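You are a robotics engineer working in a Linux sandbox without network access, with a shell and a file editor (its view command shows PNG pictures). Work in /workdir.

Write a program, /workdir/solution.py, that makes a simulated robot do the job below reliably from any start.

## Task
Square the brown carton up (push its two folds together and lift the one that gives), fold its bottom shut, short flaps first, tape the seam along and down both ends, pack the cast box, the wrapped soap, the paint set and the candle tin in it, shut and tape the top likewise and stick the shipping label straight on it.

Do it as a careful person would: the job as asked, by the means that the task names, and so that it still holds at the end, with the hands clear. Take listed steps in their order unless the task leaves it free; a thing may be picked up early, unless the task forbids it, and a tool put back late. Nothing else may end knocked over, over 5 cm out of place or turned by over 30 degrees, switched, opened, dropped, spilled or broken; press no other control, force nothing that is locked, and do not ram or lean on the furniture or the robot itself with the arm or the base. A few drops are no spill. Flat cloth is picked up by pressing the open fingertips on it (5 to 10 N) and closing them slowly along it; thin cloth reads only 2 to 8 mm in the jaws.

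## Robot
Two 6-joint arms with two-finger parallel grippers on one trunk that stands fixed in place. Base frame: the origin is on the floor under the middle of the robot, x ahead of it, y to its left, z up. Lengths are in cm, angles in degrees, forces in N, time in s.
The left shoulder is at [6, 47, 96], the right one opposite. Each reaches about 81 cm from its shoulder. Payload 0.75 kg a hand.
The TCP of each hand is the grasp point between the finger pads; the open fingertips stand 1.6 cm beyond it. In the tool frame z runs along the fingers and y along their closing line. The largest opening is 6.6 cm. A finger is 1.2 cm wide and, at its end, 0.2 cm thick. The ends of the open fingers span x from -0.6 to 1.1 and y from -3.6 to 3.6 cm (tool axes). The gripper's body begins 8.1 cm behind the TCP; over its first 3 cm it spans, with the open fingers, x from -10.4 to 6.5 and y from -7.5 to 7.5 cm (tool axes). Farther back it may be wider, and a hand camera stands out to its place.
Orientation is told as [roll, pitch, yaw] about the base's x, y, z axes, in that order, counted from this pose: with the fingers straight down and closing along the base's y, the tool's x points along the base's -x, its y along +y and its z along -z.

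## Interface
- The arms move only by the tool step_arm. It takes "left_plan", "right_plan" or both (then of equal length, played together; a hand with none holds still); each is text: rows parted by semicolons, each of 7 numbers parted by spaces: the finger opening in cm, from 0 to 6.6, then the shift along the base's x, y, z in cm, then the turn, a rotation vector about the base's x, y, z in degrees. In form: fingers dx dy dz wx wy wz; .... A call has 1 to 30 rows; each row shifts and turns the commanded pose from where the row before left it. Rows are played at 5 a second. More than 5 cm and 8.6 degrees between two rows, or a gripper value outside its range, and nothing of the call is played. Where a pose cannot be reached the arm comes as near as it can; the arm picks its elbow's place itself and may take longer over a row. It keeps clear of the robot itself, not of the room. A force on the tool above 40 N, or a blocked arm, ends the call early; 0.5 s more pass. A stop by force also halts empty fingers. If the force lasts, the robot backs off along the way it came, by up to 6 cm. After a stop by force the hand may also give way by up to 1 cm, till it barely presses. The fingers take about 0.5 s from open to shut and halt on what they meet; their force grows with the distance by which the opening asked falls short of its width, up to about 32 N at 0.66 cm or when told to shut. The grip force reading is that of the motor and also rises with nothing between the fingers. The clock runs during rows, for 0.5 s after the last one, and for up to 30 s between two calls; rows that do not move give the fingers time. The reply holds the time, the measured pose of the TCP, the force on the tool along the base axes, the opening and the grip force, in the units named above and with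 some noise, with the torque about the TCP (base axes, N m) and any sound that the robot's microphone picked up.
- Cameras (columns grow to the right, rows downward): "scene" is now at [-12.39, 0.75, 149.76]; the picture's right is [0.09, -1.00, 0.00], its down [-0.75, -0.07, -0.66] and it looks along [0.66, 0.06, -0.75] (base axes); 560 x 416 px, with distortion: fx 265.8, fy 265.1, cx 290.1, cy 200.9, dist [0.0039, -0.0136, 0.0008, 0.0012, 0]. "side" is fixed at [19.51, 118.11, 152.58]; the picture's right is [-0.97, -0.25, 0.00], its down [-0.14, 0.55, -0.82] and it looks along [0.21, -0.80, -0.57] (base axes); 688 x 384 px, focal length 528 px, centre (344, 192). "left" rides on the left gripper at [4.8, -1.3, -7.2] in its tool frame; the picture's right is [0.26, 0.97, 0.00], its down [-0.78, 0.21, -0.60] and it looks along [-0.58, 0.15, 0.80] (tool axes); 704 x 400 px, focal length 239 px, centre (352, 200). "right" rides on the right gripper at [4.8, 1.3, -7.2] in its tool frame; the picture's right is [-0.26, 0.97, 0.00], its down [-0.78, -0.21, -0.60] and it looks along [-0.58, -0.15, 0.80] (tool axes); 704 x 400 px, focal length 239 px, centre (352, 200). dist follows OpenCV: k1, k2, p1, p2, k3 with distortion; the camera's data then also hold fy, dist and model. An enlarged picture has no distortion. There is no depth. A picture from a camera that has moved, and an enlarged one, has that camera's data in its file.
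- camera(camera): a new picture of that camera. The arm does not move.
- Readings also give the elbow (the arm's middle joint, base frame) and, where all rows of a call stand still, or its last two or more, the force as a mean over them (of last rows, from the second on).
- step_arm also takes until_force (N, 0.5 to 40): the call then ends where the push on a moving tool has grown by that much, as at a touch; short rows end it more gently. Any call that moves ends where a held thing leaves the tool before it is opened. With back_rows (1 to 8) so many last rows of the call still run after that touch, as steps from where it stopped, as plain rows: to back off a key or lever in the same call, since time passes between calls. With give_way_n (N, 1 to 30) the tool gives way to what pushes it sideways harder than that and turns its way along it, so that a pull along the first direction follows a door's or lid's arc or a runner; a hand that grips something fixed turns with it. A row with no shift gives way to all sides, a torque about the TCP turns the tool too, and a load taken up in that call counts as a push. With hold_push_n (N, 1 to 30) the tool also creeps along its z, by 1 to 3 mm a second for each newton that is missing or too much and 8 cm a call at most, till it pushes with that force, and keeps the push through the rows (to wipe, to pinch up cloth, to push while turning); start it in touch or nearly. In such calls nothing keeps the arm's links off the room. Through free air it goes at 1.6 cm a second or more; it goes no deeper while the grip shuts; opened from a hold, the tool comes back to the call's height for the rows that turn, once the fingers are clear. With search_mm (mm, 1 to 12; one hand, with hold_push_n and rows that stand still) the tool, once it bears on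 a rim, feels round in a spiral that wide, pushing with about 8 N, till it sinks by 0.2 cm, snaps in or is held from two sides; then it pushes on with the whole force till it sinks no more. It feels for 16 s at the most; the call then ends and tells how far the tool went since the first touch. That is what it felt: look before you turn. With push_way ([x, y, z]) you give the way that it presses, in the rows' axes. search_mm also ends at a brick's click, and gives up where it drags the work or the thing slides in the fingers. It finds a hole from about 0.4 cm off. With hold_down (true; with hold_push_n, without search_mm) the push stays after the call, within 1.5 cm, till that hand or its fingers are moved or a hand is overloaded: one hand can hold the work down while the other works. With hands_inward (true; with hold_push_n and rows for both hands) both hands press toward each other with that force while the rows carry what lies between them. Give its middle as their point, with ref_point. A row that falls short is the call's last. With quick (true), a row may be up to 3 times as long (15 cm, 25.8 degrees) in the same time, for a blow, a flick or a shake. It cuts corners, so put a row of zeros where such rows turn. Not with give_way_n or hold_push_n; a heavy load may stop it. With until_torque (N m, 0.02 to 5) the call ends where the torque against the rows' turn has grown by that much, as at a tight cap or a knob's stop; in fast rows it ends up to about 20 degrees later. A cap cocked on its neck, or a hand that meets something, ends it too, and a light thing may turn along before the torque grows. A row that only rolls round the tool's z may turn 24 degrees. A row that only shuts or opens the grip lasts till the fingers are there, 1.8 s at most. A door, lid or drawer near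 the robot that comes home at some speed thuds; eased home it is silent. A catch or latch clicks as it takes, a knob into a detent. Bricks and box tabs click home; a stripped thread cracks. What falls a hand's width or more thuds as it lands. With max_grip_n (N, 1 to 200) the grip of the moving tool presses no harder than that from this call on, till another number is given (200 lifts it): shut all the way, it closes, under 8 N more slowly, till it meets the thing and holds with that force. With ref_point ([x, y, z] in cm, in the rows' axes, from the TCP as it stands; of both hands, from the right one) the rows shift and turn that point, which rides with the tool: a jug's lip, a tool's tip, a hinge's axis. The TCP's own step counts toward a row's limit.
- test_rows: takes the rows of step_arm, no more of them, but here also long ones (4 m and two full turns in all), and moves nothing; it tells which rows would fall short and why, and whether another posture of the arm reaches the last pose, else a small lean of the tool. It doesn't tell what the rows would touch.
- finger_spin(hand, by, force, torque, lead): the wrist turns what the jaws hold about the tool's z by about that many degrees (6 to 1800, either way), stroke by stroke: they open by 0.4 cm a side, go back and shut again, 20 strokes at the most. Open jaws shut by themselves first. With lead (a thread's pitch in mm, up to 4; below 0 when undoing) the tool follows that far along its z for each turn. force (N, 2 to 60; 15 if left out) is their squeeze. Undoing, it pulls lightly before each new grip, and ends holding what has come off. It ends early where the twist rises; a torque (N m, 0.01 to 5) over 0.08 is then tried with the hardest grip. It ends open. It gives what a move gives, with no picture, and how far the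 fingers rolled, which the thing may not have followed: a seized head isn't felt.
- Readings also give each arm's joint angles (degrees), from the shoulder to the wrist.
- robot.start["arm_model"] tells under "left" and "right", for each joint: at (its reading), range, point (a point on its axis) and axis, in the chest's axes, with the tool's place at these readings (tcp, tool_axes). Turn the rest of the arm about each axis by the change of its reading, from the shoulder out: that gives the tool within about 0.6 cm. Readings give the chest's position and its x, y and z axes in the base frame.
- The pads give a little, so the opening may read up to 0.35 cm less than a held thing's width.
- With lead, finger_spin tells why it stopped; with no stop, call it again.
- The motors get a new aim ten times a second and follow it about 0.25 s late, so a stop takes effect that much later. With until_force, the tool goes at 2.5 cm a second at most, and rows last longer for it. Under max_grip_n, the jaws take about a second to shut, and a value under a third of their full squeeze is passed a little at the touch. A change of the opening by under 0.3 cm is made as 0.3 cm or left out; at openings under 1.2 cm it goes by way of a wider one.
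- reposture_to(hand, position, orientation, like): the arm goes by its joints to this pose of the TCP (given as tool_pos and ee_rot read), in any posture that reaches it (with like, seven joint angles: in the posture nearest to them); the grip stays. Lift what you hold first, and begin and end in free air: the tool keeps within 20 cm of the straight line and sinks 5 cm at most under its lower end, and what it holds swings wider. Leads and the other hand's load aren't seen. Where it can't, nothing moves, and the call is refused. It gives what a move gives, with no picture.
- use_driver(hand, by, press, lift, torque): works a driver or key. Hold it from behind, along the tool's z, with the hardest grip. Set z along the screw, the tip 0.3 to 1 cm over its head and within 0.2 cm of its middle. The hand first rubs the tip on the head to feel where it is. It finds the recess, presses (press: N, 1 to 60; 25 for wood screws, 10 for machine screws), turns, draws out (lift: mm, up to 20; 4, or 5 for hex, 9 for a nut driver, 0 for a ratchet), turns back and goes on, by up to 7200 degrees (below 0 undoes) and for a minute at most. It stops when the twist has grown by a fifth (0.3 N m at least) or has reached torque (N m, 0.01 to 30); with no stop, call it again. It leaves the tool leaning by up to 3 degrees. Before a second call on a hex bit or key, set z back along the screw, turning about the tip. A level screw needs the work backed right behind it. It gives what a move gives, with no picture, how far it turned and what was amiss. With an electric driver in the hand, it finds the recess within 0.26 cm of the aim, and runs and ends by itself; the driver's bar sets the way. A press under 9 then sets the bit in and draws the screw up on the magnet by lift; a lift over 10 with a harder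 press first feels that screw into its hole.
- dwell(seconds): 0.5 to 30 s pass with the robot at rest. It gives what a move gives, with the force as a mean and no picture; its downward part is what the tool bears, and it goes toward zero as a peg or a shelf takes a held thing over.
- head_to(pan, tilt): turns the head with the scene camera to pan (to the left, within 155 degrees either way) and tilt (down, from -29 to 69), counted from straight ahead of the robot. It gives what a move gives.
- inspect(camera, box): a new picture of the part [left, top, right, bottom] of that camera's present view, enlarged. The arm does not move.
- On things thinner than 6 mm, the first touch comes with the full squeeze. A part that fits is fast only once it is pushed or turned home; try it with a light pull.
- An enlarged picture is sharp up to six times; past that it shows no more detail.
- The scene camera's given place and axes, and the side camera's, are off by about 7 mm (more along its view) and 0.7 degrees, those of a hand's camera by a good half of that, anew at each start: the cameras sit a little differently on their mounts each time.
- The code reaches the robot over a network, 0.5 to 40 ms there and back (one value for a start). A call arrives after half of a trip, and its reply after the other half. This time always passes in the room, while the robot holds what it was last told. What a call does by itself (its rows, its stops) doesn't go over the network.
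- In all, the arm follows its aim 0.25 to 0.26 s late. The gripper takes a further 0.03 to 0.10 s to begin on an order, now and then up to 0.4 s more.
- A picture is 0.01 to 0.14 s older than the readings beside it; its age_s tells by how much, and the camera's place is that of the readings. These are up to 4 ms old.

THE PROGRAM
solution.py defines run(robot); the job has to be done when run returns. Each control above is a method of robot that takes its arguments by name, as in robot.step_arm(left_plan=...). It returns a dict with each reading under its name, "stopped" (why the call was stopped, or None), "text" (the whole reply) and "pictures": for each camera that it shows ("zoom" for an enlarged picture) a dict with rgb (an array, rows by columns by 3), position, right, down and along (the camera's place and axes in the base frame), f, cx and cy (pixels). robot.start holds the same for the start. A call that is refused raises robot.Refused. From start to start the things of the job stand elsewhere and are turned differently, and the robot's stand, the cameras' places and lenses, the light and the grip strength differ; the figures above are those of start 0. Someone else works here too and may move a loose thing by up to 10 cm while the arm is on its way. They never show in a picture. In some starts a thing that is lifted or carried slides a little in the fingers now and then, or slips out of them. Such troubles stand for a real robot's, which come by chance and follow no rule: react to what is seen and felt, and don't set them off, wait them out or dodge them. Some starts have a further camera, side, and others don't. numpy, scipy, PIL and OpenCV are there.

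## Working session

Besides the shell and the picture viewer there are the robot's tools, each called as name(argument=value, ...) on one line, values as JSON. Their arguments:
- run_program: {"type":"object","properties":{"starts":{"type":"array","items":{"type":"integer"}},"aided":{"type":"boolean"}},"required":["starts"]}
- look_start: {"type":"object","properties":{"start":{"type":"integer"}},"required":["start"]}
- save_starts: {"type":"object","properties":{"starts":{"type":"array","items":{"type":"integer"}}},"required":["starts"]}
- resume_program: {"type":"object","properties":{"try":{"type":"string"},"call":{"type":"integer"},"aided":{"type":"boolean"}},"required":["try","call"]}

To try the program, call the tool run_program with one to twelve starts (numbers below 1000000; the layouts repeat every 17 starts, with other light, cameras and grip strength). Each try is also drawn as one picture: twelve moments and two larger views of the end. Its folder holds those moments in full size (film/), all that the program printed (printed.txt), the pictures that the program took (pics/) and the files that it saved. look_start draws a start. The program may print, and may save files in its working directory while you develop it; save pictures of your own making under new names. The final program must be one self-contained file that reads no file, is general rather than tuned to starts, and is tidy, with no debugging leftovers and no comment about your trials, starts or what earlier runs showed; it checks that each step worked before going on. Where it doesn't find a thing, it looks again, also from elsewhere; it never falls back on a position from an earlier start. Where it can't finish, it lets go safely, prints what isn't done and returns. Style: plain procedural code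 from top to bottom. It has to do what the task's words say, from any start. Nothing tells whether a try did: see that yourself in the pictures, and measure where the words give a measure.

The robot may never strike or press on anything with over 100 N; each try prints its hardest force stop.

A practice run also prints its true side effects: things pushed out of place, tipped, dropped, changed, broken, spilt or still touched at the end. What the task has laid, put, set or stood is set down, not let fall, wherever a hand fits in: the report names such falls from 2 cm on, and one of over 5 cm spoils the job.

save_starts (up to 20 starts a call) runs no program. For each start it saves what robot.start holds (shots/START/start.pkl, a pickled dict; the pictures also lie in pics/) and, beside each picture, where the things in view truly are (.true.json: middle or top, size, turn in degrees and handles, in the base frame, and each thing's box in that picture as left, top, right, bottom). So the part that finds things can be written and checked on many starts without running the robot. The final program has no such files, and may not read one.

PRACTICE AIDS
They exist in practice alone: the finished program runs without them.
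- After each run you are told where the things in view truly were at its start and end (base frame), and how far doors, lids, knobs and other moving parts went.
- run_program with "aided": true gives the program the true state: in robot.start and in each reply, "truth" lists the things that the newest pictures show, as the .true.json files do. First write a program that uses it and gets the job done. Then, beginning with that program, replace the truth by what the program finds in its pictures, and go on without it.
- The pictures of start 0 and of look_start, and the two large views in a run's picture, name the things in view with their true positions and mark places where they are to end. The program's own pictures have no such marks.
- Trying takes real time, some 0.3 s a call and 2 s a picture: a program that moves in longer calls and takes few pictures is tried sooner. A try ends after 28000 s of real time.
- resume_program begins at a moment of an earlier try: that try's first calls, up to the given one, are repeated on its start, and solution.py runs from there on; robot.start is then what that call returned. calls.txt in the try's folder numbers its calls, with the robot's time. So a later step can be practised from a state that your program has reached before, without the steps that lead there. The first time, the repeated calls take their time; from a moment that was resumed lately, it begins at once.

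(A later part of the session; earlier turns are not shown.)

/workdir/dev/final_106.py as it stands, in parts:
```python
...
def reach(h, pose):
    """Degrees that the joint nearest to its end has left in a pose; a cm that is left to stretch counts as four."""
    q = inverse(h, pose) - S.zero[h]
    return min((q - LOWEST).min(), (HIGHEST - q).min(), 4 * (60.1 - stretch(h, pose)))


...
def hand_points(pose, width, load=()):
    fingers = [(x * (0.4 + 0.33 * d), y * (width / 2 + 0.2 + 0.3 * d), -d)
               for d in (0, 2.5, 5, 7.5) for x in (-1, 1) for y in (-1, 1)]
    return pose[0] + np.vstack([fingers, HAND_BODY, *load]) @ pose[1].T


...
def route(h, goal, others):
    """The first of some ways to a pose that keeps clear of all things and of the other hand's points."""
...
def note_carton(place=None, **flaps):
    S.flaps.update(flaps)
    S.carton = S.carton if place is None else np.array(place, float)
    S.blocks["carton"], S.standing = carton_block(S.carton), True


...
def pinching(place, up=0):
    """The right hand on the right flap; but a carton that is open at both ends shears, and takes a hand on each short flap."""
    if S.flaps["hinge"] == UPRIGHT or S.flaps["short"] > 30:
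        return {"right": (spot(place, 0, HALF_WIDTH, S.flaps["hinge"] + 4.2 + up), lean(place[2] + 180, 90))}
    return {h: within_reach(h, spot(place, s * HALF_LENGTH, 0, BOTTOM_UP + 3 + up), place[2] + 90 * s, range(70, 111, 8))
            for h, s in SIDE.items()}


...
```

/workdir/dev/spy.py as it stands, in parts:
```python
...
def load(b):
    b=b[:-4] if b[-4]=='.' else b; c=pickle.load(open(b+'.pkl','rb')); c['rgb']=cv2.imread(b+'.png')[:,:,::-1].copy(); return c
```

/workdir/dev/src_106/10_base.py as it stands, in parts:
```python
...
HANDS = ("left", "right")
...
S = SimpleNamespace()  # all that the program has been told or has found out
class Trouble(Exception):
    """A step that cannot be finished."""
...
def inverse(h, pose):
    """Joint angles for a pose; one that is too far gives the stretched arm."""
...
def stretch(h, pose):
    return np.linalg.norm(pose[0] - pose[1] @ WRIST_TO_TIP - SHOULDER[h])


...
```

View /workdir/v/a.png

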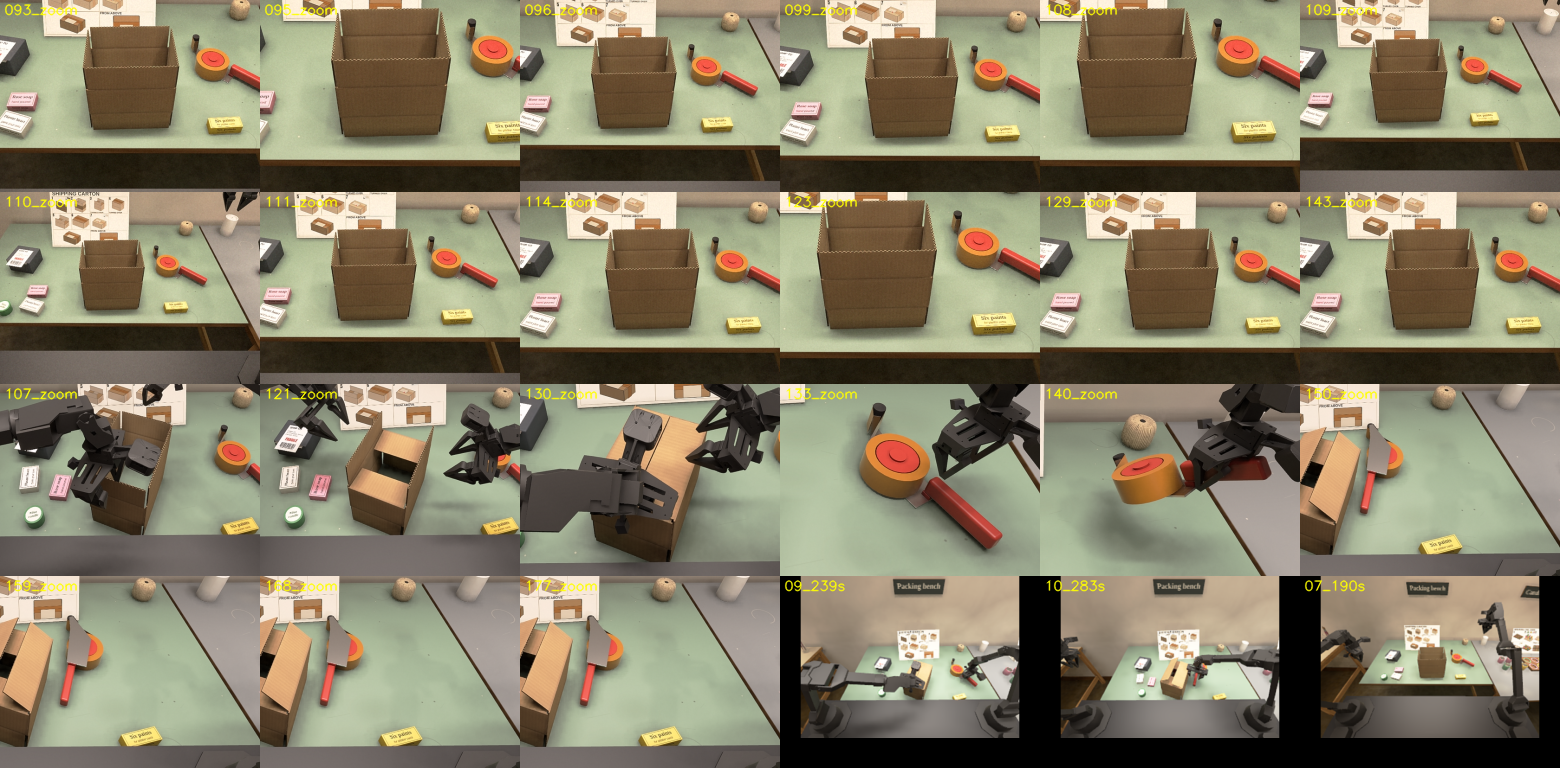

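```bash
cd /workdir && sed -n 1,357p dev/src/10_base.py | sed -n '80,357p'; cat dev/src/99.py; cat dev/src/50_plan.py
```

```text
# ---------------------------------------------------------------- the arms (a pose is fingertip, hand axes)
SHOULDER = {"left": np.array([6.0, 47, 96]), "right": np.array([6.0, -47, 96])}
UPPER_ARM, FOREARM = np.array([5.955, 0, 30.0]), 30.0
TCP_TO_TIP = np.array([0.25, 0, 1.6])
WRIST_TO_TIP = TCP_TO_TIP + (0, 0, 19.98)
LOWEST = np.array([-175, -104, 0, -175, 10, -175])
HIGHEST = np.array([175, 70, 166, 175, 126, 175])
PLAY = np.array([0.2, 0.82, 0.5, 0, 0, 0])  # how far each joint trails its aim
PARKED = {h: (np.array([27, 56 * SIDE[h], 104.0]), lean(0, 90)) for h in HANDS}


def forward(h, q):
    s = -SIDE[h]
    R = rz(s * q[0]) @ ry(q[1])
    elbow = SHOULDER[h] + R @ UPPER_ARM
    R = R @ ry(q[2])
    wrist = elbow + R[:, 2] * FOREARM
    R = R @ rz(s * q[3]) @ ry(q[4]) @ rz(s * q[5])
    return wrist + R @ WRIST_TO_TIP, R


def inverse(h, pose):
    """Joint angles for a pose; one that is too far gives the stretched arm."""
    s, upper = -SIDE[h], np.linalg.norm(UPPER_ARM)
    w = pose[0] - pose[1] @ WRIST_TO_TIP - SHOULDER[h]
    bend = np.arccos(np.clip((w @ w - upper**2 - FOREARM**2) / (2 * upper * FOREARM), -1, 1))
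    slant = np.arctan2(UPPER_ARM[0], UPPER_ARM[2])
    rise = np.arctan2(np.hypot(w[0], w[1]), w[2]) - np.arctan2(FOREARM * np.sin(bend), upper + FOREARM * np.cos(bend))
    q1, q2, q3 = np.degrees([np.arctan2(w[1], w[0]), rise - slant, bend + slant])
    M = (rz(q1) @ ry(q2 + q3)).T @ pose[1]
    q4, q5, q6 = np.degrees([np.arctan2(M[1, 2], M[0, 2]), np.arccos(np.clip(M[2, 2], -1, 1)),
                             np.arctan2(M[2, 1], -M[2, 0])])
    return np.array([s * q1, q2, q3, s * q4, q5, s * q6])


def stretch(h, pose):
    return np.linalg.norm(pose[0] - pose[1] @ WRIST_TO_TIP - SHOULDER[h])


def reach(h, pose):
    """Degrees that the joint nearest to its end has left in a pose; a cm that is left to stretch counts as four."""
    q = inverse(h, pose) - S.zero[h]
    return min((q - LOWEST).min(), (HIGHEST - q).min(), 4 * (60.1 - stretch(h, pose)))


def within_reach(h, tip, heading, dips):
    """The pose at the first of some dips that does not stretch the arm, or else at the last."""
    for dip in dips:
        if stretch(h, (tip, lean(heading, dip))) < 58.5:
            break
    return tip, lean(heading, dip)


def read_joints(h):
    roll, pitch, yaw = S.reply[h + "_ee_rot"]
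    R = rz(yaw) @ ry(pitch) @ rx(roll) @ ry(180)
    return inverse(h, (np.array(S.reply[h + "_tool_pos"]) + R @ TCP_TO_TIP, R))


def where(h):
    return forward(h, read_joints(h) + S.zero[h])


def opening(h):
    return S.reply[h + "_width"]


def behind(h):
    """From the commanded fingertip to the true one."""
    return where(h)[0] - S.goal[h][0]


def ask(control, **arguments):
    reply = getattr(S.robot, control)(**arguments)
    if "left_tool_pos" in reply:
        S.reply = {name: value for name, value in reply.items() if name != "pictures"}
    S.heard += "".join(line for line in reply["text"].splitlines() if line.startswith("heard"))
    return reply


def anchor(h):
    """Count the next rows from where the hand has come to rest."""
    S.goal[h] = where(h)
    S.aim[h] = forward(h, read_joints(h) + S.lag[h])


def rows_for(h, path):
    rows, q = [], inverse(h, S.goal[h])
    for pose in path:
        before, q = q, inverse(h, pose)
        S.lag[h] = np.clip(S.lag[h] + np.clip(8 * (q - before), -PLAY, PLAY), -PLAY, PLAY)
        (p0, R0), (p1, R1) = S.aim[h], forward(h, q - S.zero[h] + S.lag[h])
        step = (p1 - R1 @ TCP_TO_TIP) - (p0 - R0 @ TCP_TO_TIP)
        rows.append(" ".join("%.3f" % v for v in (S.width[h], *step, *turn_of(R1 @ R0.T))))
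        S.goal[h], S.aim[h] = pose, (p1, R1)
    return "; ".join(rows)


def play(paths, **options):
    """Play one pose a row for each hand; tells whether all rows ran."""
    count = max(len(path) for path in paths.values())
    paths = {h: path + [path[-1]] * (count - len(path)) for h, path in paths.items()}
    for part in np.array_split(np.arange(count), -(-count // 30)):
        plans = {h + "_plan": rows_for(h, [paths[h][i] for i in part]) for h in paths}
        reply = ask("step_arm", **plans, **options)
        if reply["stopped"] or "out of reach" in reply["text"]:
            for h in paths:
                S.lag[h] = np.zeros(6)
                anchor(h)
            return False
    return True


def press(left=None, right=None, cm=0.8, degrees=5, **options):
    """Straight lines through poses, counted from the last command, so that a push is kept."""
    stops = {h: [v] if isinstance(v, tuple) else v for h, v in zip(HANDS, (left, right)) if v is not None}
    last, paths = {h: S.goal[h] for h in stops}, {h: [] for h in stops}
    for i in range(max(len(v) for v in stops.values())):
        ahead = {h: v[min(i, len(v) - 1)] for h, v in stops.items()}
        legs = {h: (ahead[h][0] - last[h][0], turn_of(ahead[h][1] @ last[h][1].T)) for h in stops}
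        count = int(max(max(np.linalg.norm(d) / cm, np.linalg.norm(w) / degrees) for d, w in legs.values()) + 0.99)
        for h, (d, w) in legs.items():
            paths[h] += [(last[h][0] + d * t, turn(w * t) @ last[h][1]) for t in np.linspace(0, 1, max(count, 1) + 1)[1:]]
        last = ahead
    return play(paths, **options)


def move(left=None, right=None, cm=2.5, **options):
    """Straight lines through free air."""
    for h, stops in zip(HANDS, (left, right)):
        if stops is not None:
            anchor(h)
    return press(left, right, cm=cm, degrees=6, **options)


def arrive(**poses):
    """Move to poses and correct what is left."""
    for _ in range(3):
        move(**poses, cm=1.5)
        if max(np.linalg.norm(where(h)[0] - pose[0]) for h, pose in poses.items()) < 0.45:
            return True
    return False


def lift(cm, *hands):
    return press(**{h: shifted(S.goal[h], cm * UP) for h in hands}, cm=2)


def back_off(ways):
    return move(**{h: shifted(where(h), way) for h, way in ways.items()})


def jaws(force=200, **widths):
    S.width.update(widths)
    return play({h: [S.goal[h]] * 2 for h in widths}, max_grip_n=force)


def per_hand(steps):
    """A list of {hand: pose} as {hand: list of poses}."""
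    return {h: [step[h] for step in steps] for h in steps[0]}


# ---------------------------------------------------------------- keeping clear
def grid(xs, ys, zs):
    return np.array([(x, y, z) for x in xs for y in ys for z in zs], float)


HAND_BODY = np.vstack([grid((-2, 2), (-7.5, -4, 0, 4, 7.5), (-8.6, -11)), grid((4, 6.5), (-2, 2), (-9.7, -13)),
                       grid((-6.5, -9, -11.5), (-2.2, 2.2), (-11, -15)), grid((-3, 3), (-3, 3), (-16, -21, -25))])
ROOM = {"table": ((40, 0, 0), 200, 200, TABLE), "deck": ((-12.5, 0, 0), 30, 62, 83.0),
        "mast": ((-22, 0, 0), 5, 5, 150.0)}  # each a block: place, half length, half width, top


def hand_points(pose, width, load=()):
    fingers = [(x * (0.4 + 0.33 * d), y * (width / 2 + 0.2 + 0.3 * d), -d)
               for d in (0, 2.5, 5, 7.5) for x in (-1, 1) for y in (-1, 1)]
    return pose[0] + np.vstack([fingers, HAND_BODY, *load]) @ pose[1].T


def clearance(points, blocks):
    gaps = [99.0]
    for place, half_length, half_width, top in blocks:
        local = np.abs((points - spot(place, 0, 0, 0)) @ rz(place[2]))
        gaps.append(np.max([local[:, 0] - half_length, local[:, 1] - half_width, points[:, 2] - top], axis=0).min())
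    return min(gaps)


def apart(a, b):
    return np.linalg.norm(a[:, None] - b[None], axis=2).min()


def joint_path(h, poses):
    path = []
    for a, b in zip(poses, poses[1:]):
        qa, qb = inverse(h, a), inverse(h, b)
        fine = [forward(h, qa + (qb - qa) * t) for t in np.linspace(0, 1, 13)]
        size = max(max(np.linalg.norm(p[0] - o[0]) / 3.6, np.linalg.norm(turn_of(p[1] @ o[1].T)) / 7)
                   for o, p in zip(fine, fine[1:]))
        count = int(max(12 * size, np.abs(qb - qa).max() / 9)) + 1
        path += [forward(h, qa + (qb - qa) * t) for t in np.linspace(0, 1, count + 1)[1:]]
    return path


def route(h, goal, others):
    """The first of some ways to a pose that keeps clear of all things and of the other hand's points."""
    def room(pose):
        points = hand_points(pose, max(S.width[h], opening(h)), S.load[h])
        return min(clearance(points, S.blocks.values()), apart(points, others) - 2.5)

    start, best = where(h), (-99, None)
    enough = min(2.5, room(start) - 0.3, room(goal) - 0.3)
    out = np.array([-0.4, SIDE[h], 0.6])
    detours = [(0 * UP, 0 * UP)] + [(a * d, b * d) for d in (5 * UP, 10 * UP, 8 * out, 16 * UP, 15 * out)
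                                    for a, b in ((1, 0), (0, 1), (1, 1))]
    for middle in ([], [PARKED[h]]):
        for first, last in detours:
            poses = [start] + [shifted(start, first)] * bool(first.any()) + middle
            poses += [shifted(goal, last)] * bool(last.any()) + [goal]
            if all(reach(h, pose) > 8 for pose in poses[1:-1]):
                path = joint_path(h, poses)
                gap = min(room(pose) for pose in path)
                if gap >= enough:
                    return path
                best = max(best, (gap, path), key=lambda pair: pair[0])
    if best[0] < min(0, enough - 1):
        raise Trouble("the %s hand finds no free way" % h)
    return best[1]


def travel(**goals):
    """Bring the hands to poses by free ways, together where they cannot meet."""
    def points(h, pose):
        return hand_points(pose, S.width[h], S.load[h])

    paths = {}
    for h, other in (HANDS, HANDS[::-1]):
        if h in goals:
            anchor(h)
            paths[h] = route(h, goals[h], points(other, goals.get(other) or where(other)))
    turns = [paths]
    if len(paths) == 2:
        count = max(len(path) for path in paths.values())
        both = {h: path + [path[-1]] * (count - len(path)) for h, path in paths.items()}
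        if min(apart(points("left", a), points("right", b)) for a, b in zip(*both.values())) < 4:
            turns = [{"right": route("right", PARKED["right"], points("left", where("left")))},
                     {"left": paths["left"]}, {"right": joint_path("right", [PARKED["right"], goals["right"]])}]
    for part in turns:
        if not play(part):
            return False
    return True


def clear_of_trunk(h, pose):
    """Ask whether the arm would come down to a pose that is near the robot's trunk."""
    kept, path = (S.goal[h], S.aim[h], S.lag[h]), joint_path(h, [where(h), shifted(pose, (6, 0, 22))])
    rows = rows_for(h, path[::-4][::-1] + [shifted(pose, (-0.3, 0, -0.1))])
    S.goal[h], S.aim[h], S.lag[h] = kept
    return "robot's body" not in ask("test_rows", **{h + "_plan": rows})["text"]


def park(*hands):
    return travel(**{h: PARKED[h] for h in hands or HANDS if h not in S.busy})


def put_back(h):
    """Set what a hand holds down where it was taken."""
    hold, height, least_opening = S.taken_from[h]
    for _ in range(3):
        if travel(**{h: shifted(hold, height * UP)}):
            break
    if opening(h) > least_opening:
        press(**{h: hold}, cm=1.6)
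    jaws(**{h: OPEN})
    S.load[h] = []
    back_off({h: 9 * UP})


# ---------------------------------------------------------------- the job
def look_around():
    del S.blocks["unknown"], S.blocks["behind"]
    look_over_table()
    for side in (1, -1):
        survey_again(side)
    for name in ("cast box", "wrapped soap", "candle tin") * 2:
        if S.places[name][1] < 9.5:
            set_aside(name)


def closing_room(place, least):
    return least_of(least, lambda: folding_room(place, least), lambda: taping_room(place, least))


def finishing_room(place, least):
    return least_of(least, lambda: labelling_room(place, least), lambda: closing_room(place, least))


def let_go():
    """Set down what the hands hold and take them out of the way."""
    S.busy = set()
    for h in HANDS:
        try:
            if S.load[h]:
                put_back(h)
            jaws(**{h: OPEN})
            back_off({h: 5 * UP})
            park(h)
        except (Trouble, S.robot.Refused):
            print("The %s hand stays where it is." % h)


STEPS = [("matching arms and camera", calibrate), ("finding the things and making room", look_around), ("squaring the carton up", square_up),
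         ("standing it on end", stand_on_end), ("shutting and taping the bottom", lambda: shut_and_tape(closing_room)),
         ("turning it over", turn_over), ("packing", pack), ("shutting and taping the top", lambda: shut_and_tape(finishing_room)),
         ("sticking the label on", stick_label)]


def run(robot):
    begin(robot)
    for i, (_, step) in enumerate(STEPS):
        try:
            step()
        except (Trouble, robot.Refused, ValueError, cv2.error) as trouble:
            print("Stopped: %s. Not done: %s." % (trouble, ", ".join(words for words, _ in STEPS[i:])))
            let_go()
            return
    print("Finished" + "".join(", but " + doubt for doubt in S.doubts) + ".")
# ---------------------------------------------------------------- choosing where to work
def slack(steps, least=-99, **widths):
    """The least room (cm) that hands in these steps, each {hand: pose}, leave to things and to the ends of reach."""
    blocks, room = [block for key, block in S.blocks.items() if key not in ("table", "carton")], 99
    for step in steps:
        for h, pose in step.items():
            room = min(room, reach(h, pose) / 4)
            if room > least:
                room = min(room, clearance(hand_points(pose, widths.get(h, OPEN), S.load[h]), blocks))
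            if room <= least:
                return room
    return room


def floor_room(points, places):
    """The least room (cm) around points of the carton in these places."""
    blocks = [block for key, block in S.blocks.items() if key not in ("table", "carton", "deck")]
    points = np.vstack([placed(points, place) for place in places])
    high = points[points[:, 2] > TABLE + 2]
    return min(clearance(points, blocks), clearance(high, [ROOM["deck"]]) - 1 if len(high) else 99)


def sheet(length, width, zs, v=0):
    return grid(np.linspace(-length / 2, length / 2, 9), v + np.linspace(-width / 2, width / 2, int(width / 2.6) + 2), zs)


def choose(options, room_of, enough=2.0):
    """Of (cost, option) pairs the cheapest one with enough room, or else a cheap one with much."""
    best, best_worth = None, -99
    for cost, option in sorted(options, key=lambda pair: pair[0]):
        if enough - cost <= best_worth:
            break
        worth = min(room_of(option, best_worth + cost), enough) - cost
        if worth > best_worth:
            best, best_worth, room = option, worth, worth + cost
    log('  chose', best, 'room %.1f' % room)  #dev
    return best, room


def least_of(least, *rooms):
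    """The least value of some functions, but no more of them called than it takes to fall under a bound."""
    room = 99
    for measure in rooms:
        room = min(room, measure())
        if room <= least:
            break
    return room


def places_near(place, headings):
    """Places all over the middle of the table, with a cost for the way there."""
    spots = grid(np.arange(S.table_x[0] + 9, min(S.table_x[1] - 8, 52), 1.5), np.arange(-24, 14, 1.5), headings)
    return [(0.03 * np.hypot(*(p - place)[:2]) + 0.004 * abs(p[2] - place[2]), p) for p in spots]
```

```bash
cd /workdir && sed -n '/^def standing_up/,$p' dev/src/60_square.py; sed -n '/^def drive/,$p' dev/spy.py; python3 mont.py v/a.png 3 520 runs/106_start391/film/05* runs/106_start391/film/06* runs/106_start391/film/07* runs/106_start391/film/08* runs/106_start391/film/09* runs/106_start391/film/10*
```

```text
def standing_up(place, dip, count, lag=34):
    """The tube turns with the hands in the air, comes down on an edge and is tipped the rest of the way."""
    end, tipped = np.r_[spot(place, -19.85, 0, 0)[:2], place[2]], dip - lag
    aloft = [raised(side_flaps(S.carton + (end - S.carton) * t**3, 32 + (dip - 32) * t, tipped * t), min(2.2, 12 * t))
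             for t in np.linspace(0, 1, count + 1)[1:]]
    return aloft + [raised(side_flaps(end, dip, angle), 0.4 + 0.2 * max(0, angle - 90)) for angle in np.linspace(tipped, 93, count // 5 + 1)]


def plan_standing():
    def room_of(option, least):
        place, dip = option
        c, s = cos_sin(dip - 43)
        wall = np.array([(-HALF_WIDTH - d * c, v, TABLE + d * s) for d in range(8, 17) for v in (-11.2, 11.2)])
        return least_of(least, lambda: place[0] - S.table_x[0] - 8.5, lambda: clearance(placed(wall, place), [ROOM["deck"]]) + 0.5,
                        lambda: slack(standing_up(place, dip, 5)[::-1], least),
                        lambda: floor_room(STANDING, [place + (0, 0, 90)]) - 0.5, lambda: slack([pinching(place + (0, 0, 90))]))

    return choose([(cost + 0.03 * (112 - dip), (place, dip)) for cost, place in places_near(S.carton, (0, 10, 20, 30))
                   for dip in (112, 104, 96)], room_of, 1.5)[0]


def tip_up():
    """Take the tube by two flaps and stand it up, the bottom end on top."""
    for _ in range(3):
        place, dip = plan_standing()
        S.width.update(left=4.5, right=4.5)
        way = to_side_flaps(S.carton)
        if travel(**way[0]) and move(**per_hand(way[1:]), cm=1.5):
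            jaws(force=14, left=0, right=0)
            st('gripped')  #dev
            if min(opening(h) for h in HANDS) > 0.12:
                break
        jaws(left=4.5, right=4.5)
        move(**way[0])
        park()
        see_tube(S.carton, 13, 30)
    else:
        raise Trouble("I cannot take hold of the carton")
    press(**per_hand(standing_up(place, dip, 20)[:19]), cm=1.6, degrees=4.8)
    st('aloft')  #dev
    for lag in (34, 44, 54):
        press(**per_hand(standing_up(place, dip, 20, lag)[19:]), cm=0.6)
        st('stood')  #dev
        if max(behind(h)[2] for h in HANDS) < 1.1:
            break
        lift(3, *HANDS)
    jaws(left=3.5, right=3.5)
    move(**{h: (S.goal[h][0] + 6 * UP, lean(place[2], dip - 15)) for h in HANDS})
    note_carton(place + (0, 0, 90))
    park()


def stand_on_end():
    for _ in range(3):
        tip_up()
        picture, lying = view(spot(S.carton, 0, 0, TABLE + 10), 26), S.carton - (0, 0, 90)
        fit = locate(picture, carton_shape(S.flaps), S.carton, 8, 15)[1]
        if fit > 0.88 or fit > locate(picture, tube_shape(90), lying, 14, 15)[1]:
            see_carton()
            return
        S.standing = False
        square_up()
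    raise Trouble("the carton does not stand up")


def drive(robot,M,resume=None,until=None):
    S=M['S']; D.M=M; steps=M['STEPS']; names=[s[0] if isinstance(s[0],str) else s[0].__name__ for s in steps]; k=0; D.clock=0; os.makedirs('ck',exist_ok=True); t0=time.time()
    if resume:
        for f in os.listdir(f'/workdir/runs/{resume[0]}/ck'): 
            if int(f[:2])<=resume[1]: shutil.copy(f'/workdir/runs/{resume[0]}/ck/{f}','ck')
        k=resume[1]; ck=pickle.load(open('ck/%02d.pkl'%k,'rb')); vars(S).update(ck['S']); D.n=ck['n']; D.truth=ck['truth']; S.robot=Spy(robot,M)
    else: M['begin'](Spy(robot,M))
    try:
        for i in range(k,len(steps) if until is None else until+1):
            pickle.dump(dict(S={a:v for a,v in vars(S).items() if a!='robot'},n=D.n,truth=D.truth),open('ck/%02d.pkl'%i,'wb'))
            log('== %d %s  t=%.0f wall=%.0f'%(i,names[i],D.clock,time.time()-t0)); steps[i][1]()
        pickle.dump(dict(S={a:v for a,v in vars(S).items() if a!='robot'},n=D.n,truth=D.truth),open('ck/%02d.pkl'%(i+1),'wb')); log('== END t=%.0f wall=%.0f'%(D.clock,time.time()-t0),flaps())
    except Exception as e:
        log('FAILED',repr(e),flaps(),'' if type(e).__name__=='Trouble' else ''.join(traceback.format_exc().splitlines(True)[-8:]))
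    finally: pickle.dump(D.hist,open('hist.pkl','wb'))
def load(b):
    b=b[:-4] if b[-4]=='.' else b; c=pickle.load(open(b+'.pkl','rb')); c['rgb']=cv2.imread(b+'.png')[:,:,::-1].copy(); return c
```

View /workdir/v/a.png

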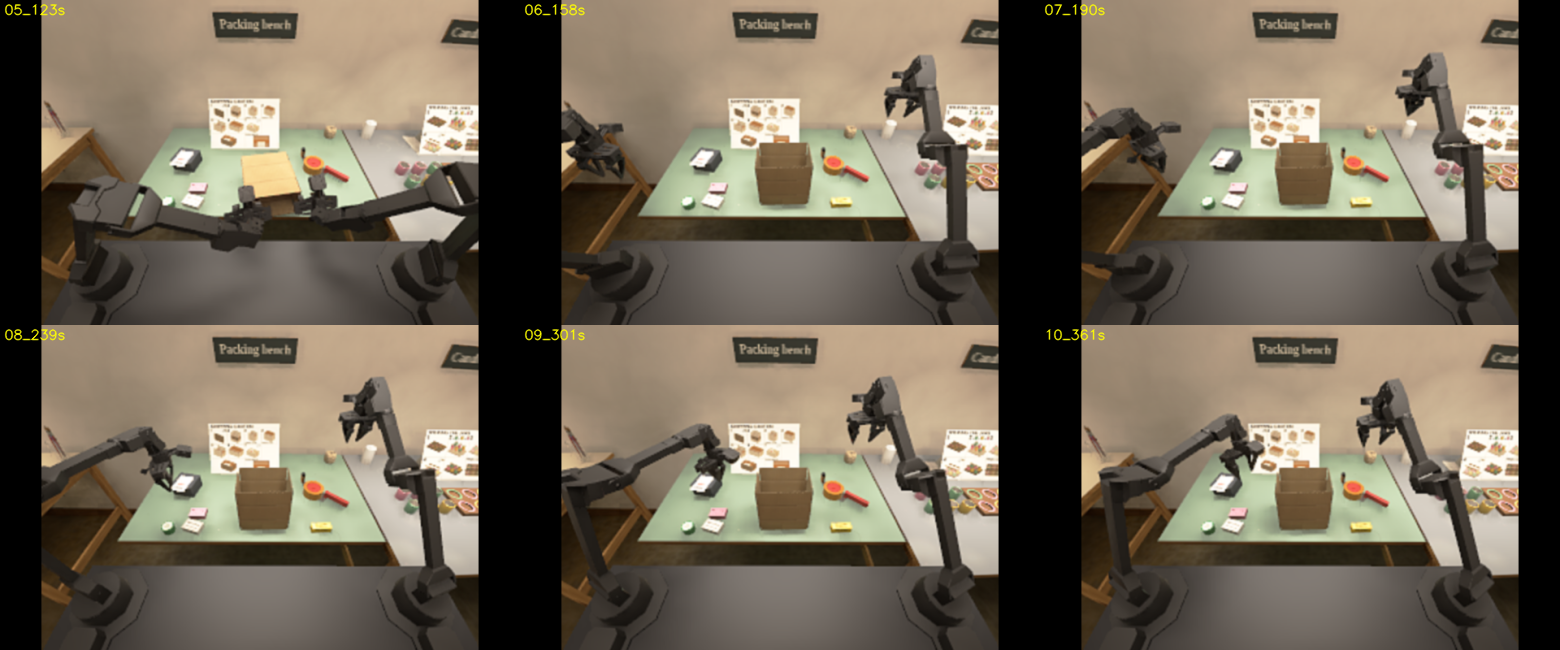

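```bash
cd /workdir && cat > dev/x391.py <<'E'
_ask=ask
def ask(control,**a):
    r=_ask(control,**a)
    if S.standing and control=='step_arm' and (r['stopped'] or 'out of reach' in r['text']):
        log('STOP',r['stopped'],r['text'][:1500]); log('goal',{h:(S.goal[h][0],inverse(h,S.goal[h]),stretch(h,S.goal[h])) for h in HANDS},'zero',S.zero,'blocks',S.blocks,'table',S.table_x); log(a)
        raise Trouble('x')
    return r
E
grep -n "standing" dev/src/20_camera.py dev/src/10_base.py | head -3; ./build -u 4 -x dev/x391.py
```

```text
dev/src/20_camera.py:47:    S.goal, S.aim, S.taken_from, S.doubts, S.standing = {}, {}, {}, [], False
```

run_program(starts=[391], aided=true)

```text
start 391: the program ran to its end; ended at 205 s after 93 calls; force stops 0; side effects: order carton right is still touched; order carton left is still touched; order carton left bottom is still touched; order carton right bottom is still touched; picture: runs/107_start391/film.png
truly, at the start (base frame, cm): brown carton middle [42.9, 10.0, 74.2], turned -78.0 degrees; cast box middle [39.6, 32.8, 75.5], turned -108.0 degrees; brown carton inside top [38.8, 9.1, 81.8], turned -78.0 degrees; wrapped soap middle [47.6, 32.6, 75.3], turned -90.0 degrees; paint set middle [39.3, -26.5, 75.6], turned -86.0 degrees; candle tin middle [38.5, 43.7, 75.8], turned -109.0 degrees; shipping label middle [62.8, 43.6, 81.5], turned -102.0 degrees; brown carton back bottom flap middle [37.5, -6.5, 75.1], turned to 0.0 degrees (shut 90.0, open 0.0); brown carton front bottom flap middle [34.4, 8.2, 74.2], turned to 0.0 degrees (shut 90.0, open 0.0); brown carton left bottom flap middle [34.1, 11.7, 74.8], turned to 0.0 degrees (shut 90.0, open 0.0); brown carton back wall middle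 [45.9, -4.7, 75.1], turned to 178.0 degrees (shut 90.0, open 0.0); brown carton left wall middle [42.2, 13.4, 74.8], turned to 2.0 degrees (shut 90.0, open 0.0); brown carton back top flap middle [54.4, -3.0, 75.1], turned to 0.0 degrees (shut 90.0, open 0.0); brown carton front top flap middle [51.3, 11.7, 74.2], turned to 0.0 degrees (shut 90.0, open 0.0); brown carton left top flap middle [50.3, 15.1, 74.8], turned to 0.0 degrees (shut 90.0, open 0.0); label feeder middle [65.3, 43.1, 77.7], turned -102.0 degrees
truly, at the end (base frame, cm): brown carton middle [39.5, -14.7, 86.4], turned -23.0 degrees; cast box middle [39.6, 32.8, 75.5], turned -108.0 degrees; brown carton inside top [42.5, -7.7, 90.6], turned -23.0 degrees; wrapped soap middle [47.6, 32.6, 75.3], turned -90.0 degrees; paint set middle [39.3, -26.5, 75.6], turned -86.0 degrees; candle tin middle [38.5, 43.7, 75.8], turned -109.0 degrees; shipping label middle [62.8, 43.6, 81.5], turned -102.0 degrees; brown carton right bottom flap middle [50.9, -11.2, 87.7], turned to 146.8 degrees (shut 90.0, open 0.0); brown carton left bottom flap middle [34.2, -4.1, 87.6], turned to 146.9 degrees (shut 90.0, open 0.0); brown carton right wall middle [52.9, -12.0, 86.5], turned to 89.7 degrees (shut 90.0, open 0.0); brown carton left wall middle [32.3, -3.2, 86.4], turned to 89.7 degrees (shut 90.0, open 0.0); brown carton right top flap middle [52.9, -12.1, 78.2], turned to 0.7 degrees (shut 90.0, open 0.0); brown carton left top flap middle [32.4, -3.3, 78.1], turned to -0.0 degrees (shut 90.0, open 0.0); brown carton back wall middle [45.6, -0.6, 86.4], turned to 90.3 degrees (shut 90.0, open 0.0); brown carton front bottom flap middle [39.5, -14.8, 95.1], turned to -1.4 degrees (shut 90.0, open 0.0);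 brown carton back bottom flap middle [45.6, -0.5, 95.1], turned to -1.4 degrees (shut 90.0, open 0.0)
truly, parts that move: brown carton back bottom flap turns from 90 (shut) to 0 (open) degrees: 0 at the start, -1.5 to 0 on the way, -1.4 at the end; brown carton front bottom flap turns from 90 (shut) to 0 (open) degrees: 0 at the start, -1.5 to 0.8 on the way, -1.4 at the end; brown carton left bottom flap turns from 90 (shut) to 0 (open) degrees: 0 at the start, -0.9 to 146.9 on the way, 146.9 at the end; brown carton back wall turns from 90 (shut) to 0 (open) degrees: 178 at the start, 45 to 178 on the way, 90.3 at the end; brown carton left wall turns from 90 (shut) to 0 (open) degrees: 2 at the start, 2 to 135 on the way, 89.7 at the end; brown carton back top flap turns from 90 (shut) to 0 (open) degrees: 0 at the start, 0 to 0 on the way, 0 at the end; brown carton front top flap turns from 90 (shut) to 0 (open) degrees: 0 at the start, 0 to 0.2 on the way, 0.2 at the end; brown carton left top flap turns from 90 (shut) to 0 (open) degrees: 0 at the start, 0 to 0 on the way, -0 at the end
```

```bash
cd /workdir; tail -25 runs/107_start391/printed.txt | cut -c1-1500; sed -n 70,80p runs/107_start391/calls.txt | tr '\n' ';'; ls runs/107_start391/ck
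```

```text
70 142.2 s step_arm;71 143.3 s step_arm;72 147.9 s step_arm;73 147.9 s inspect;74 149.0 s step_arm;75 149.0 s inspect;76 149.3 s inspect;77 160.2 s step_arm;78 160.2 s inspect;79 162.3 s step_arm;80 167.2 s step_arm;00.pkl
01.pkl
02.pkl
03.pkl
04.pkl
```

```bash
cd /workdir && ls runs/107_start391; f=$(ls runs/107_start391/log* 2>/dev/null | head -1); tail -22 $f | cut -c1-1800
```

```text
calls.txt
ck
film
film.png
hist.pkl
log.txt
my
pics
printed.txt
solution.py
left_torque: [0.04, -0.06, 0.03]
left_width: 2.46
left_gripper_force: 0.9
left_joint angles: [60.4, 45.1, 0.0, 52.9, 8.6, 72.0, -57.7]
left_elbow: [18.6, 24.9, 112.9]
right_tool_pos: [52.19, -10.05, 89.21]
right_ee_rot: [-2.6, -14.6, 68.7]
right_force: [6.1, 5.1, 1.8]
right_torque: [-0.04, 0.21, 0.03]
right_width: 2.6
right_gripper_force: 2.3
right_joint angles: [36.8, 43.2, 0.0, 56.9, 5.9, 66.3, -33.3]
right_elbow: [25.92, -32.11, 113.81]
left joints allow a turn about the tool's z of: [110.0, -230.0]
right joints allow a turn about the tool's z of: [200.0, -140.0]
chest position: [-0.0, -0.01, 95.99]
chest axes: [[1.0, 0.0, 0.0], [0.0, 1.0, 0.0], [0.0, 0.0, 1.0]]
head pan, tilt: [0.1, 42.0]
stopped in row 1 (right hand): the held thing left the tool; the commanded pose is now the measured one
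 93 goal {'left': (array([32.06, -4.76, 87.46]), array([ 59.3 ,  44.46,  54.71,  11.8 ,  72.82, -56.6 ]), np.float64(56.27593601654031)), 'right': (array([ 52.46, -10.24,  87.46]), array([ 35.88,  44.57,  54.51,   7.65,  69.02, -32.93]), np.float64(56.3147015933268))} zero {'left': array([-1.3 , -0.19,  0.38,  3.  ,  1.44,  1.28]), 'right': array([-0.92, -0.16,  0.16,  2.13,  1.4 , -0.24])} blocks {'table': ((40, 0, 0), 200, 200, 74.0), 'deck': ((-12.5, 0, 0), 30, 62, 83.0), 'mast': ((-22, 0, 0), 5, 5, 150.0), ('leaflet', 0): ((np.float64(98.5), np.float64(10.0), 0), 20, 25, 80), ('leaflet', 1): ((np.float64(102.3), np.float64(10.0), 0), 20, 25, 86), ('leaflet', 2): ((np.float64(106.1), np.float64(10.0), 0), 20, 25, 92), ('leaflet', 3): ((np.float64(109.9), np.float64(10.0), 0), 20, 25, 101), ('feeder', 0): ((np.float64(64.98142857142855), np.float64(43.125714285714274), np.float64(-8.858156028368795)), 6.0, 5.9, 81.5), ('feeder', 1): ((np.float64(59.05299303372139), np.float64(44.04964722443378), np.float64(-8.858156028368795)), 2.3, 3.8, 81.5), ('candle tin', 0): ((np.float64(38.089999999999996), np.float64(43.580000000000005), np.float64(0.0)), 2.7, 2.7, 77.7), ('wrapped soap', 0): ((np.float64(47.250000000000014), np.float64(32.54000000000001), np.float64(90.53846153846153)), 3.9, 2.6, 76.6), ('cast box', 0): ((np.float64(39.04999999999999), np.float64(32.65999999999996), np.float64(72.66666666666666)), 4.2, 2.7, 77.0), ('tape gun', 0): ((np.float64(62.38440462092526), np.float64(-26.841057493301996), np.float64(49.31160896130346)), 5.2, 5.2, 79.8), ('tape gun', 1): ((np.float64(56.04281849562078), np.float64(-38.00551831393036), np.float64(49.31160896130346)), 6.5, 1.2, 78.6), ('tape gun', 2): ((np.float64(70.62701182990469), np.float64(-23.77317118535635), np.floa
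 93 {'left_plan': '2.600 -0.418 0.079 0.551 -0.286 -0.157 -0.220', 'right_plan': '2.600 0.406 -0.172 -0.552 -0.201 0.258 -0.210', 'max_grip_n': 20}
 93 FAILED Trouble('x') lbf=147 rbf=147 lw=90 rw=90 | (39.5,-14.7,86.4) -23 90 
```

```bash
cd /workdir && grep -n "carton \|chose" runs/107_start391/log.txt | cut -c1-170 | tail -9; tail -14 runs/106_start391/calls.txt | tr '\n' ';' | sed 's/ s step_arm//g'; echo; cat > dev/o391.py <<'E'
import pickle,numpy as np,json
np.set_printoptions(precision=1,suppress=True,linewidth=200)
M={'__name__':'x'}; exec(open('dev/final_106.py').read(),M); S=M['S']
vars(S).update(pickle.load(open('runs/107_start391/ck/04.pkl','rb'))['S']); globals().update(M)
print(S.carton,S.flaps)
for c in (S.carton,(46.4,0,92),(46.8,0.1,92),(47.3,0.1,92),(46.4,0,91),(47,0,93)):
    note_carton(c); g=pinching(S.carton,6.5); print('carton',c)
    for h,o in (HANDS,HANDS[::-1]):
        p=route(h,g[h],hand_points(g[o],6.6)); r=[reach(h,x) for x in p]; k=int(np.argmin(r))
        print('  ',h,len(p),'goal',inverse(h,g[h]),'min reach %.1f at %d'%(r[k],k),inverse(h,p[k]),'top',max(p,key=lambda x:x[0][2])[0],inverse(h,max(p,key=lambda x:x[0][2])))
E
python3 dev/o391.py; grep -rh -m2 "out of reach" runs/*/log.txt | cut -c1-330 | sort | uniq | head -8
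```

```text
21: 46   chose (array([44.59, -1.42,  8.59]), array([44.59, -1.42,  8.59]), 1) room 1.2
28: 57   chose [44.59 -1.42  8.59] room 1.2
31: 63   chose (array([42.,  0.,  0.]), 96) room -0.5
36: 75   carton [46.2   0.12 91.44] [-0.25  0.19  0.44] 0.98 0 0 0  | (38.8,-0.2,86.4) -89 90
38: 76   chose [ 42.   -7.5 160. ] room 0.5
39: 78   carton [46.1   0.12 91.44] [-0.35  0.19  0.44] 0.91 lw=91 rw=91 | (38.8,-0.2,86.4) -89 90
42: 86   carton [ 42.26  -7.5  156.81] [-0.33  0.16 -0.19] 0.98 0 0 0  | (39.6,-14.7,86.4) -23 90
43: 87   chose [ 42.   -7.5 160. ] room 0.5
44: 89   carton [ 42.06  -7.5  157.06] [-0.53  0.16  0.06] 0.84 lw=92 rw=92 | (39.6,-14.7,86.4) -23 90
253 416.4 s inspect;254 417.8;255 417.8 s inspect;256 419.2;257 420.0;258 420.8;259 420.8 s inspect;260 421.6 s inspect;261 422.8;262 423.7;263 428.2;264 429.1;265 430.0;266 433.4;
[46.2  0.1 91.4] {'hinge': 90.85, 'short': 0, 'left': 0, 'right': 0}
carton [46.2  0.1 91.4]
   left 26 goal [  43.2   37.2   42.2   -2.8   97.8 -135.8] min reach 6.9 at 25 [  43.2   37.2   42.2   -2.8   97.8 -135.8] top [ 41.8  46.  106.6] [  2.6  -0.8  86.8  -1.   92.9 -66.6]
   right 20 goal [ 47.1  27.1  61.6 -14.5  77.5  47.1] min reach 21.1 at 19 [ 47.1  27.1  61.6 -14.5  77.5  47.1] top [ 40.1 -47.9 105.1] [ 1.6 -6.5 96.4 -5.  85.2  1.5]
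carton (46.4, 0, 92)
   left 26 goal [  45.6   31.1   53.6   -8.8   87.2 -132.6] min reach 14.4 at 25 [  45.6   31.1   53.6   -8.8   87.2 -132.6] top [ 40.1  47.8 105.8] [  0.9  -5.2  93.6  -3.   88.9 -61.1]
   right 20 goal [ 46.7  27.3  61.3 -14.3  77.4  46.1] min reach 20.8 at 19 [ 46.7  27.3  61.3 -14.3  77.4  46.1] top [ 40.2 -48.  105.1] [ 1.4 -6.5 96.3 -4.9 85.2  1.2]
carton (46.8, 0.1, 92)
   left 26 goal [  45.2   31.7   52.6   -8.8   87.6 -133. ] min reach 13.7 at 25 [  45.2   31.7   52.6   -8.8   87.6 -133. ] top [ 40.2  47.9 105.8] [  0.7  -5.   93.2  -3.   89.  -61.3]
   right 20 goal [ 46.4  28.1  59.9 -14.2  77.8  45.7] min reach 19.5 at 19 [ 46.4  28.1  59.9 -14.2  77.8  45.7] top [ 40.4 -48.  105.2] [ 1.3 -6.2 95.8 -4.9 85.4  1. ]
carton (47.3, 0.1, 92)
   left 26 goal [  44.8   32.7   50.9   -8.7   88.2 -133.5] min reach 12.4 at 25 [  44.8   32.7   50.9   -8.7   88.2 -133.5] top [ 40.4  48.  105.9] [  0.6  -4.7  92.6  -3.   89.2 -61.5]
   right 20 goal [ 46.   29.   58.4 -14.   78.3  45.1] min reach 18.3 at 19 [ 46.   29.   58.4 -14.   78.3  45.1] top [ 40.5 -48.1 105.3] [ 1.2 -5.9 95.3 -4.8 85.5  0.8]
carton (46.4, 0, 91)
   left 26 goal [  45.4   31.3   53.2   -8.7   87.2 -133.8] min reach 14.2 at 25 [  45.4   31.3   53.2   -8.7   87.2 -133.8] top [ 40.2  47.9 105.8] [  0.8  -5.2  93.5  -2.9  88.9 -61.6]
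   right 20 goal [ 46.9  27.1  61.4 -14.6  77.6  47.3] min reach 21.0 at 19 [ 46.9  27.1  61.4 -14.6  77.6  47.3] top [ 40.1 -48.  105.1] [ 1.5 -6.5 96.3 -5.  85.3  1.6]
carton (47, 0, 93)
   left 26 goal [  45.4   32.1   51.9   -8.9   88.  -131.9] min reach 13.2 at 25 [  45.4   32.1   51.9   -8.9   88.  -131.9] top [ 40.3  47.9 105.9] [  0.8  -4.9  93.   -3.   89.2 -60.9]
   right 20 goal [ 45.9  28.4  59.4 -13.8  77.6  44.1] min reach 19.1 at 19 [ 45.9  28.4  59.4 -13.8  77.6  44.1] top [ 40.5 -48.1 105.3] [ 1.2 -6.1 95.6 -4.7 85.3  0.5]
   ! 10  ["right hand out of reach, approached as far as the arm can: row 6 (row 6: the arm would meet the robot's body; short by 0.7 cm and 0.0 degrees)"]
   ! 10  ["right hand out of reach, approached as far as the arm can: row 6 (row 6: the arm would meet the robot's body; short by 1.7 cm and 0.0 degrees)"]
   ! 11  ["right hand out of reach, approached as far as the arm can: row 1 (row 1: the arm would meet the robot's body; short by 0.4 cm and 0.0 degrees)"]
   ! 11  ["right hand out of reach, approached as far as the arm can: row 1 (row 1: the arm would meet the robot's body; short by 0.5 cm and 0.0 degrees)"]
   ! 143  ['right hand out of reach, approached as far as the arm can: row 15 (row 15: joint 6 at its end (1 is at the shoulder); short by 0.1 cm and 4.0 degrees)']
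   ! 144  ['right hand out of reach, approached as far as the arm can: row 3 (row 3: joint 6 at its end (1 is at the shoulder); short by 0.9 cm and 2.0 degrees)']
   ! 147  ['right hand out of reach, approached as far as the arm can: row 25 (row 25: the arm is stretched; short by 0.8 cm and 2.0 degrees)']
   ! 153  ['right hand out of reach, approached as far as the arm can: row 12 (row 12: the arm is stretched; short by 1.0 cm and 3.0 degrees)']
```

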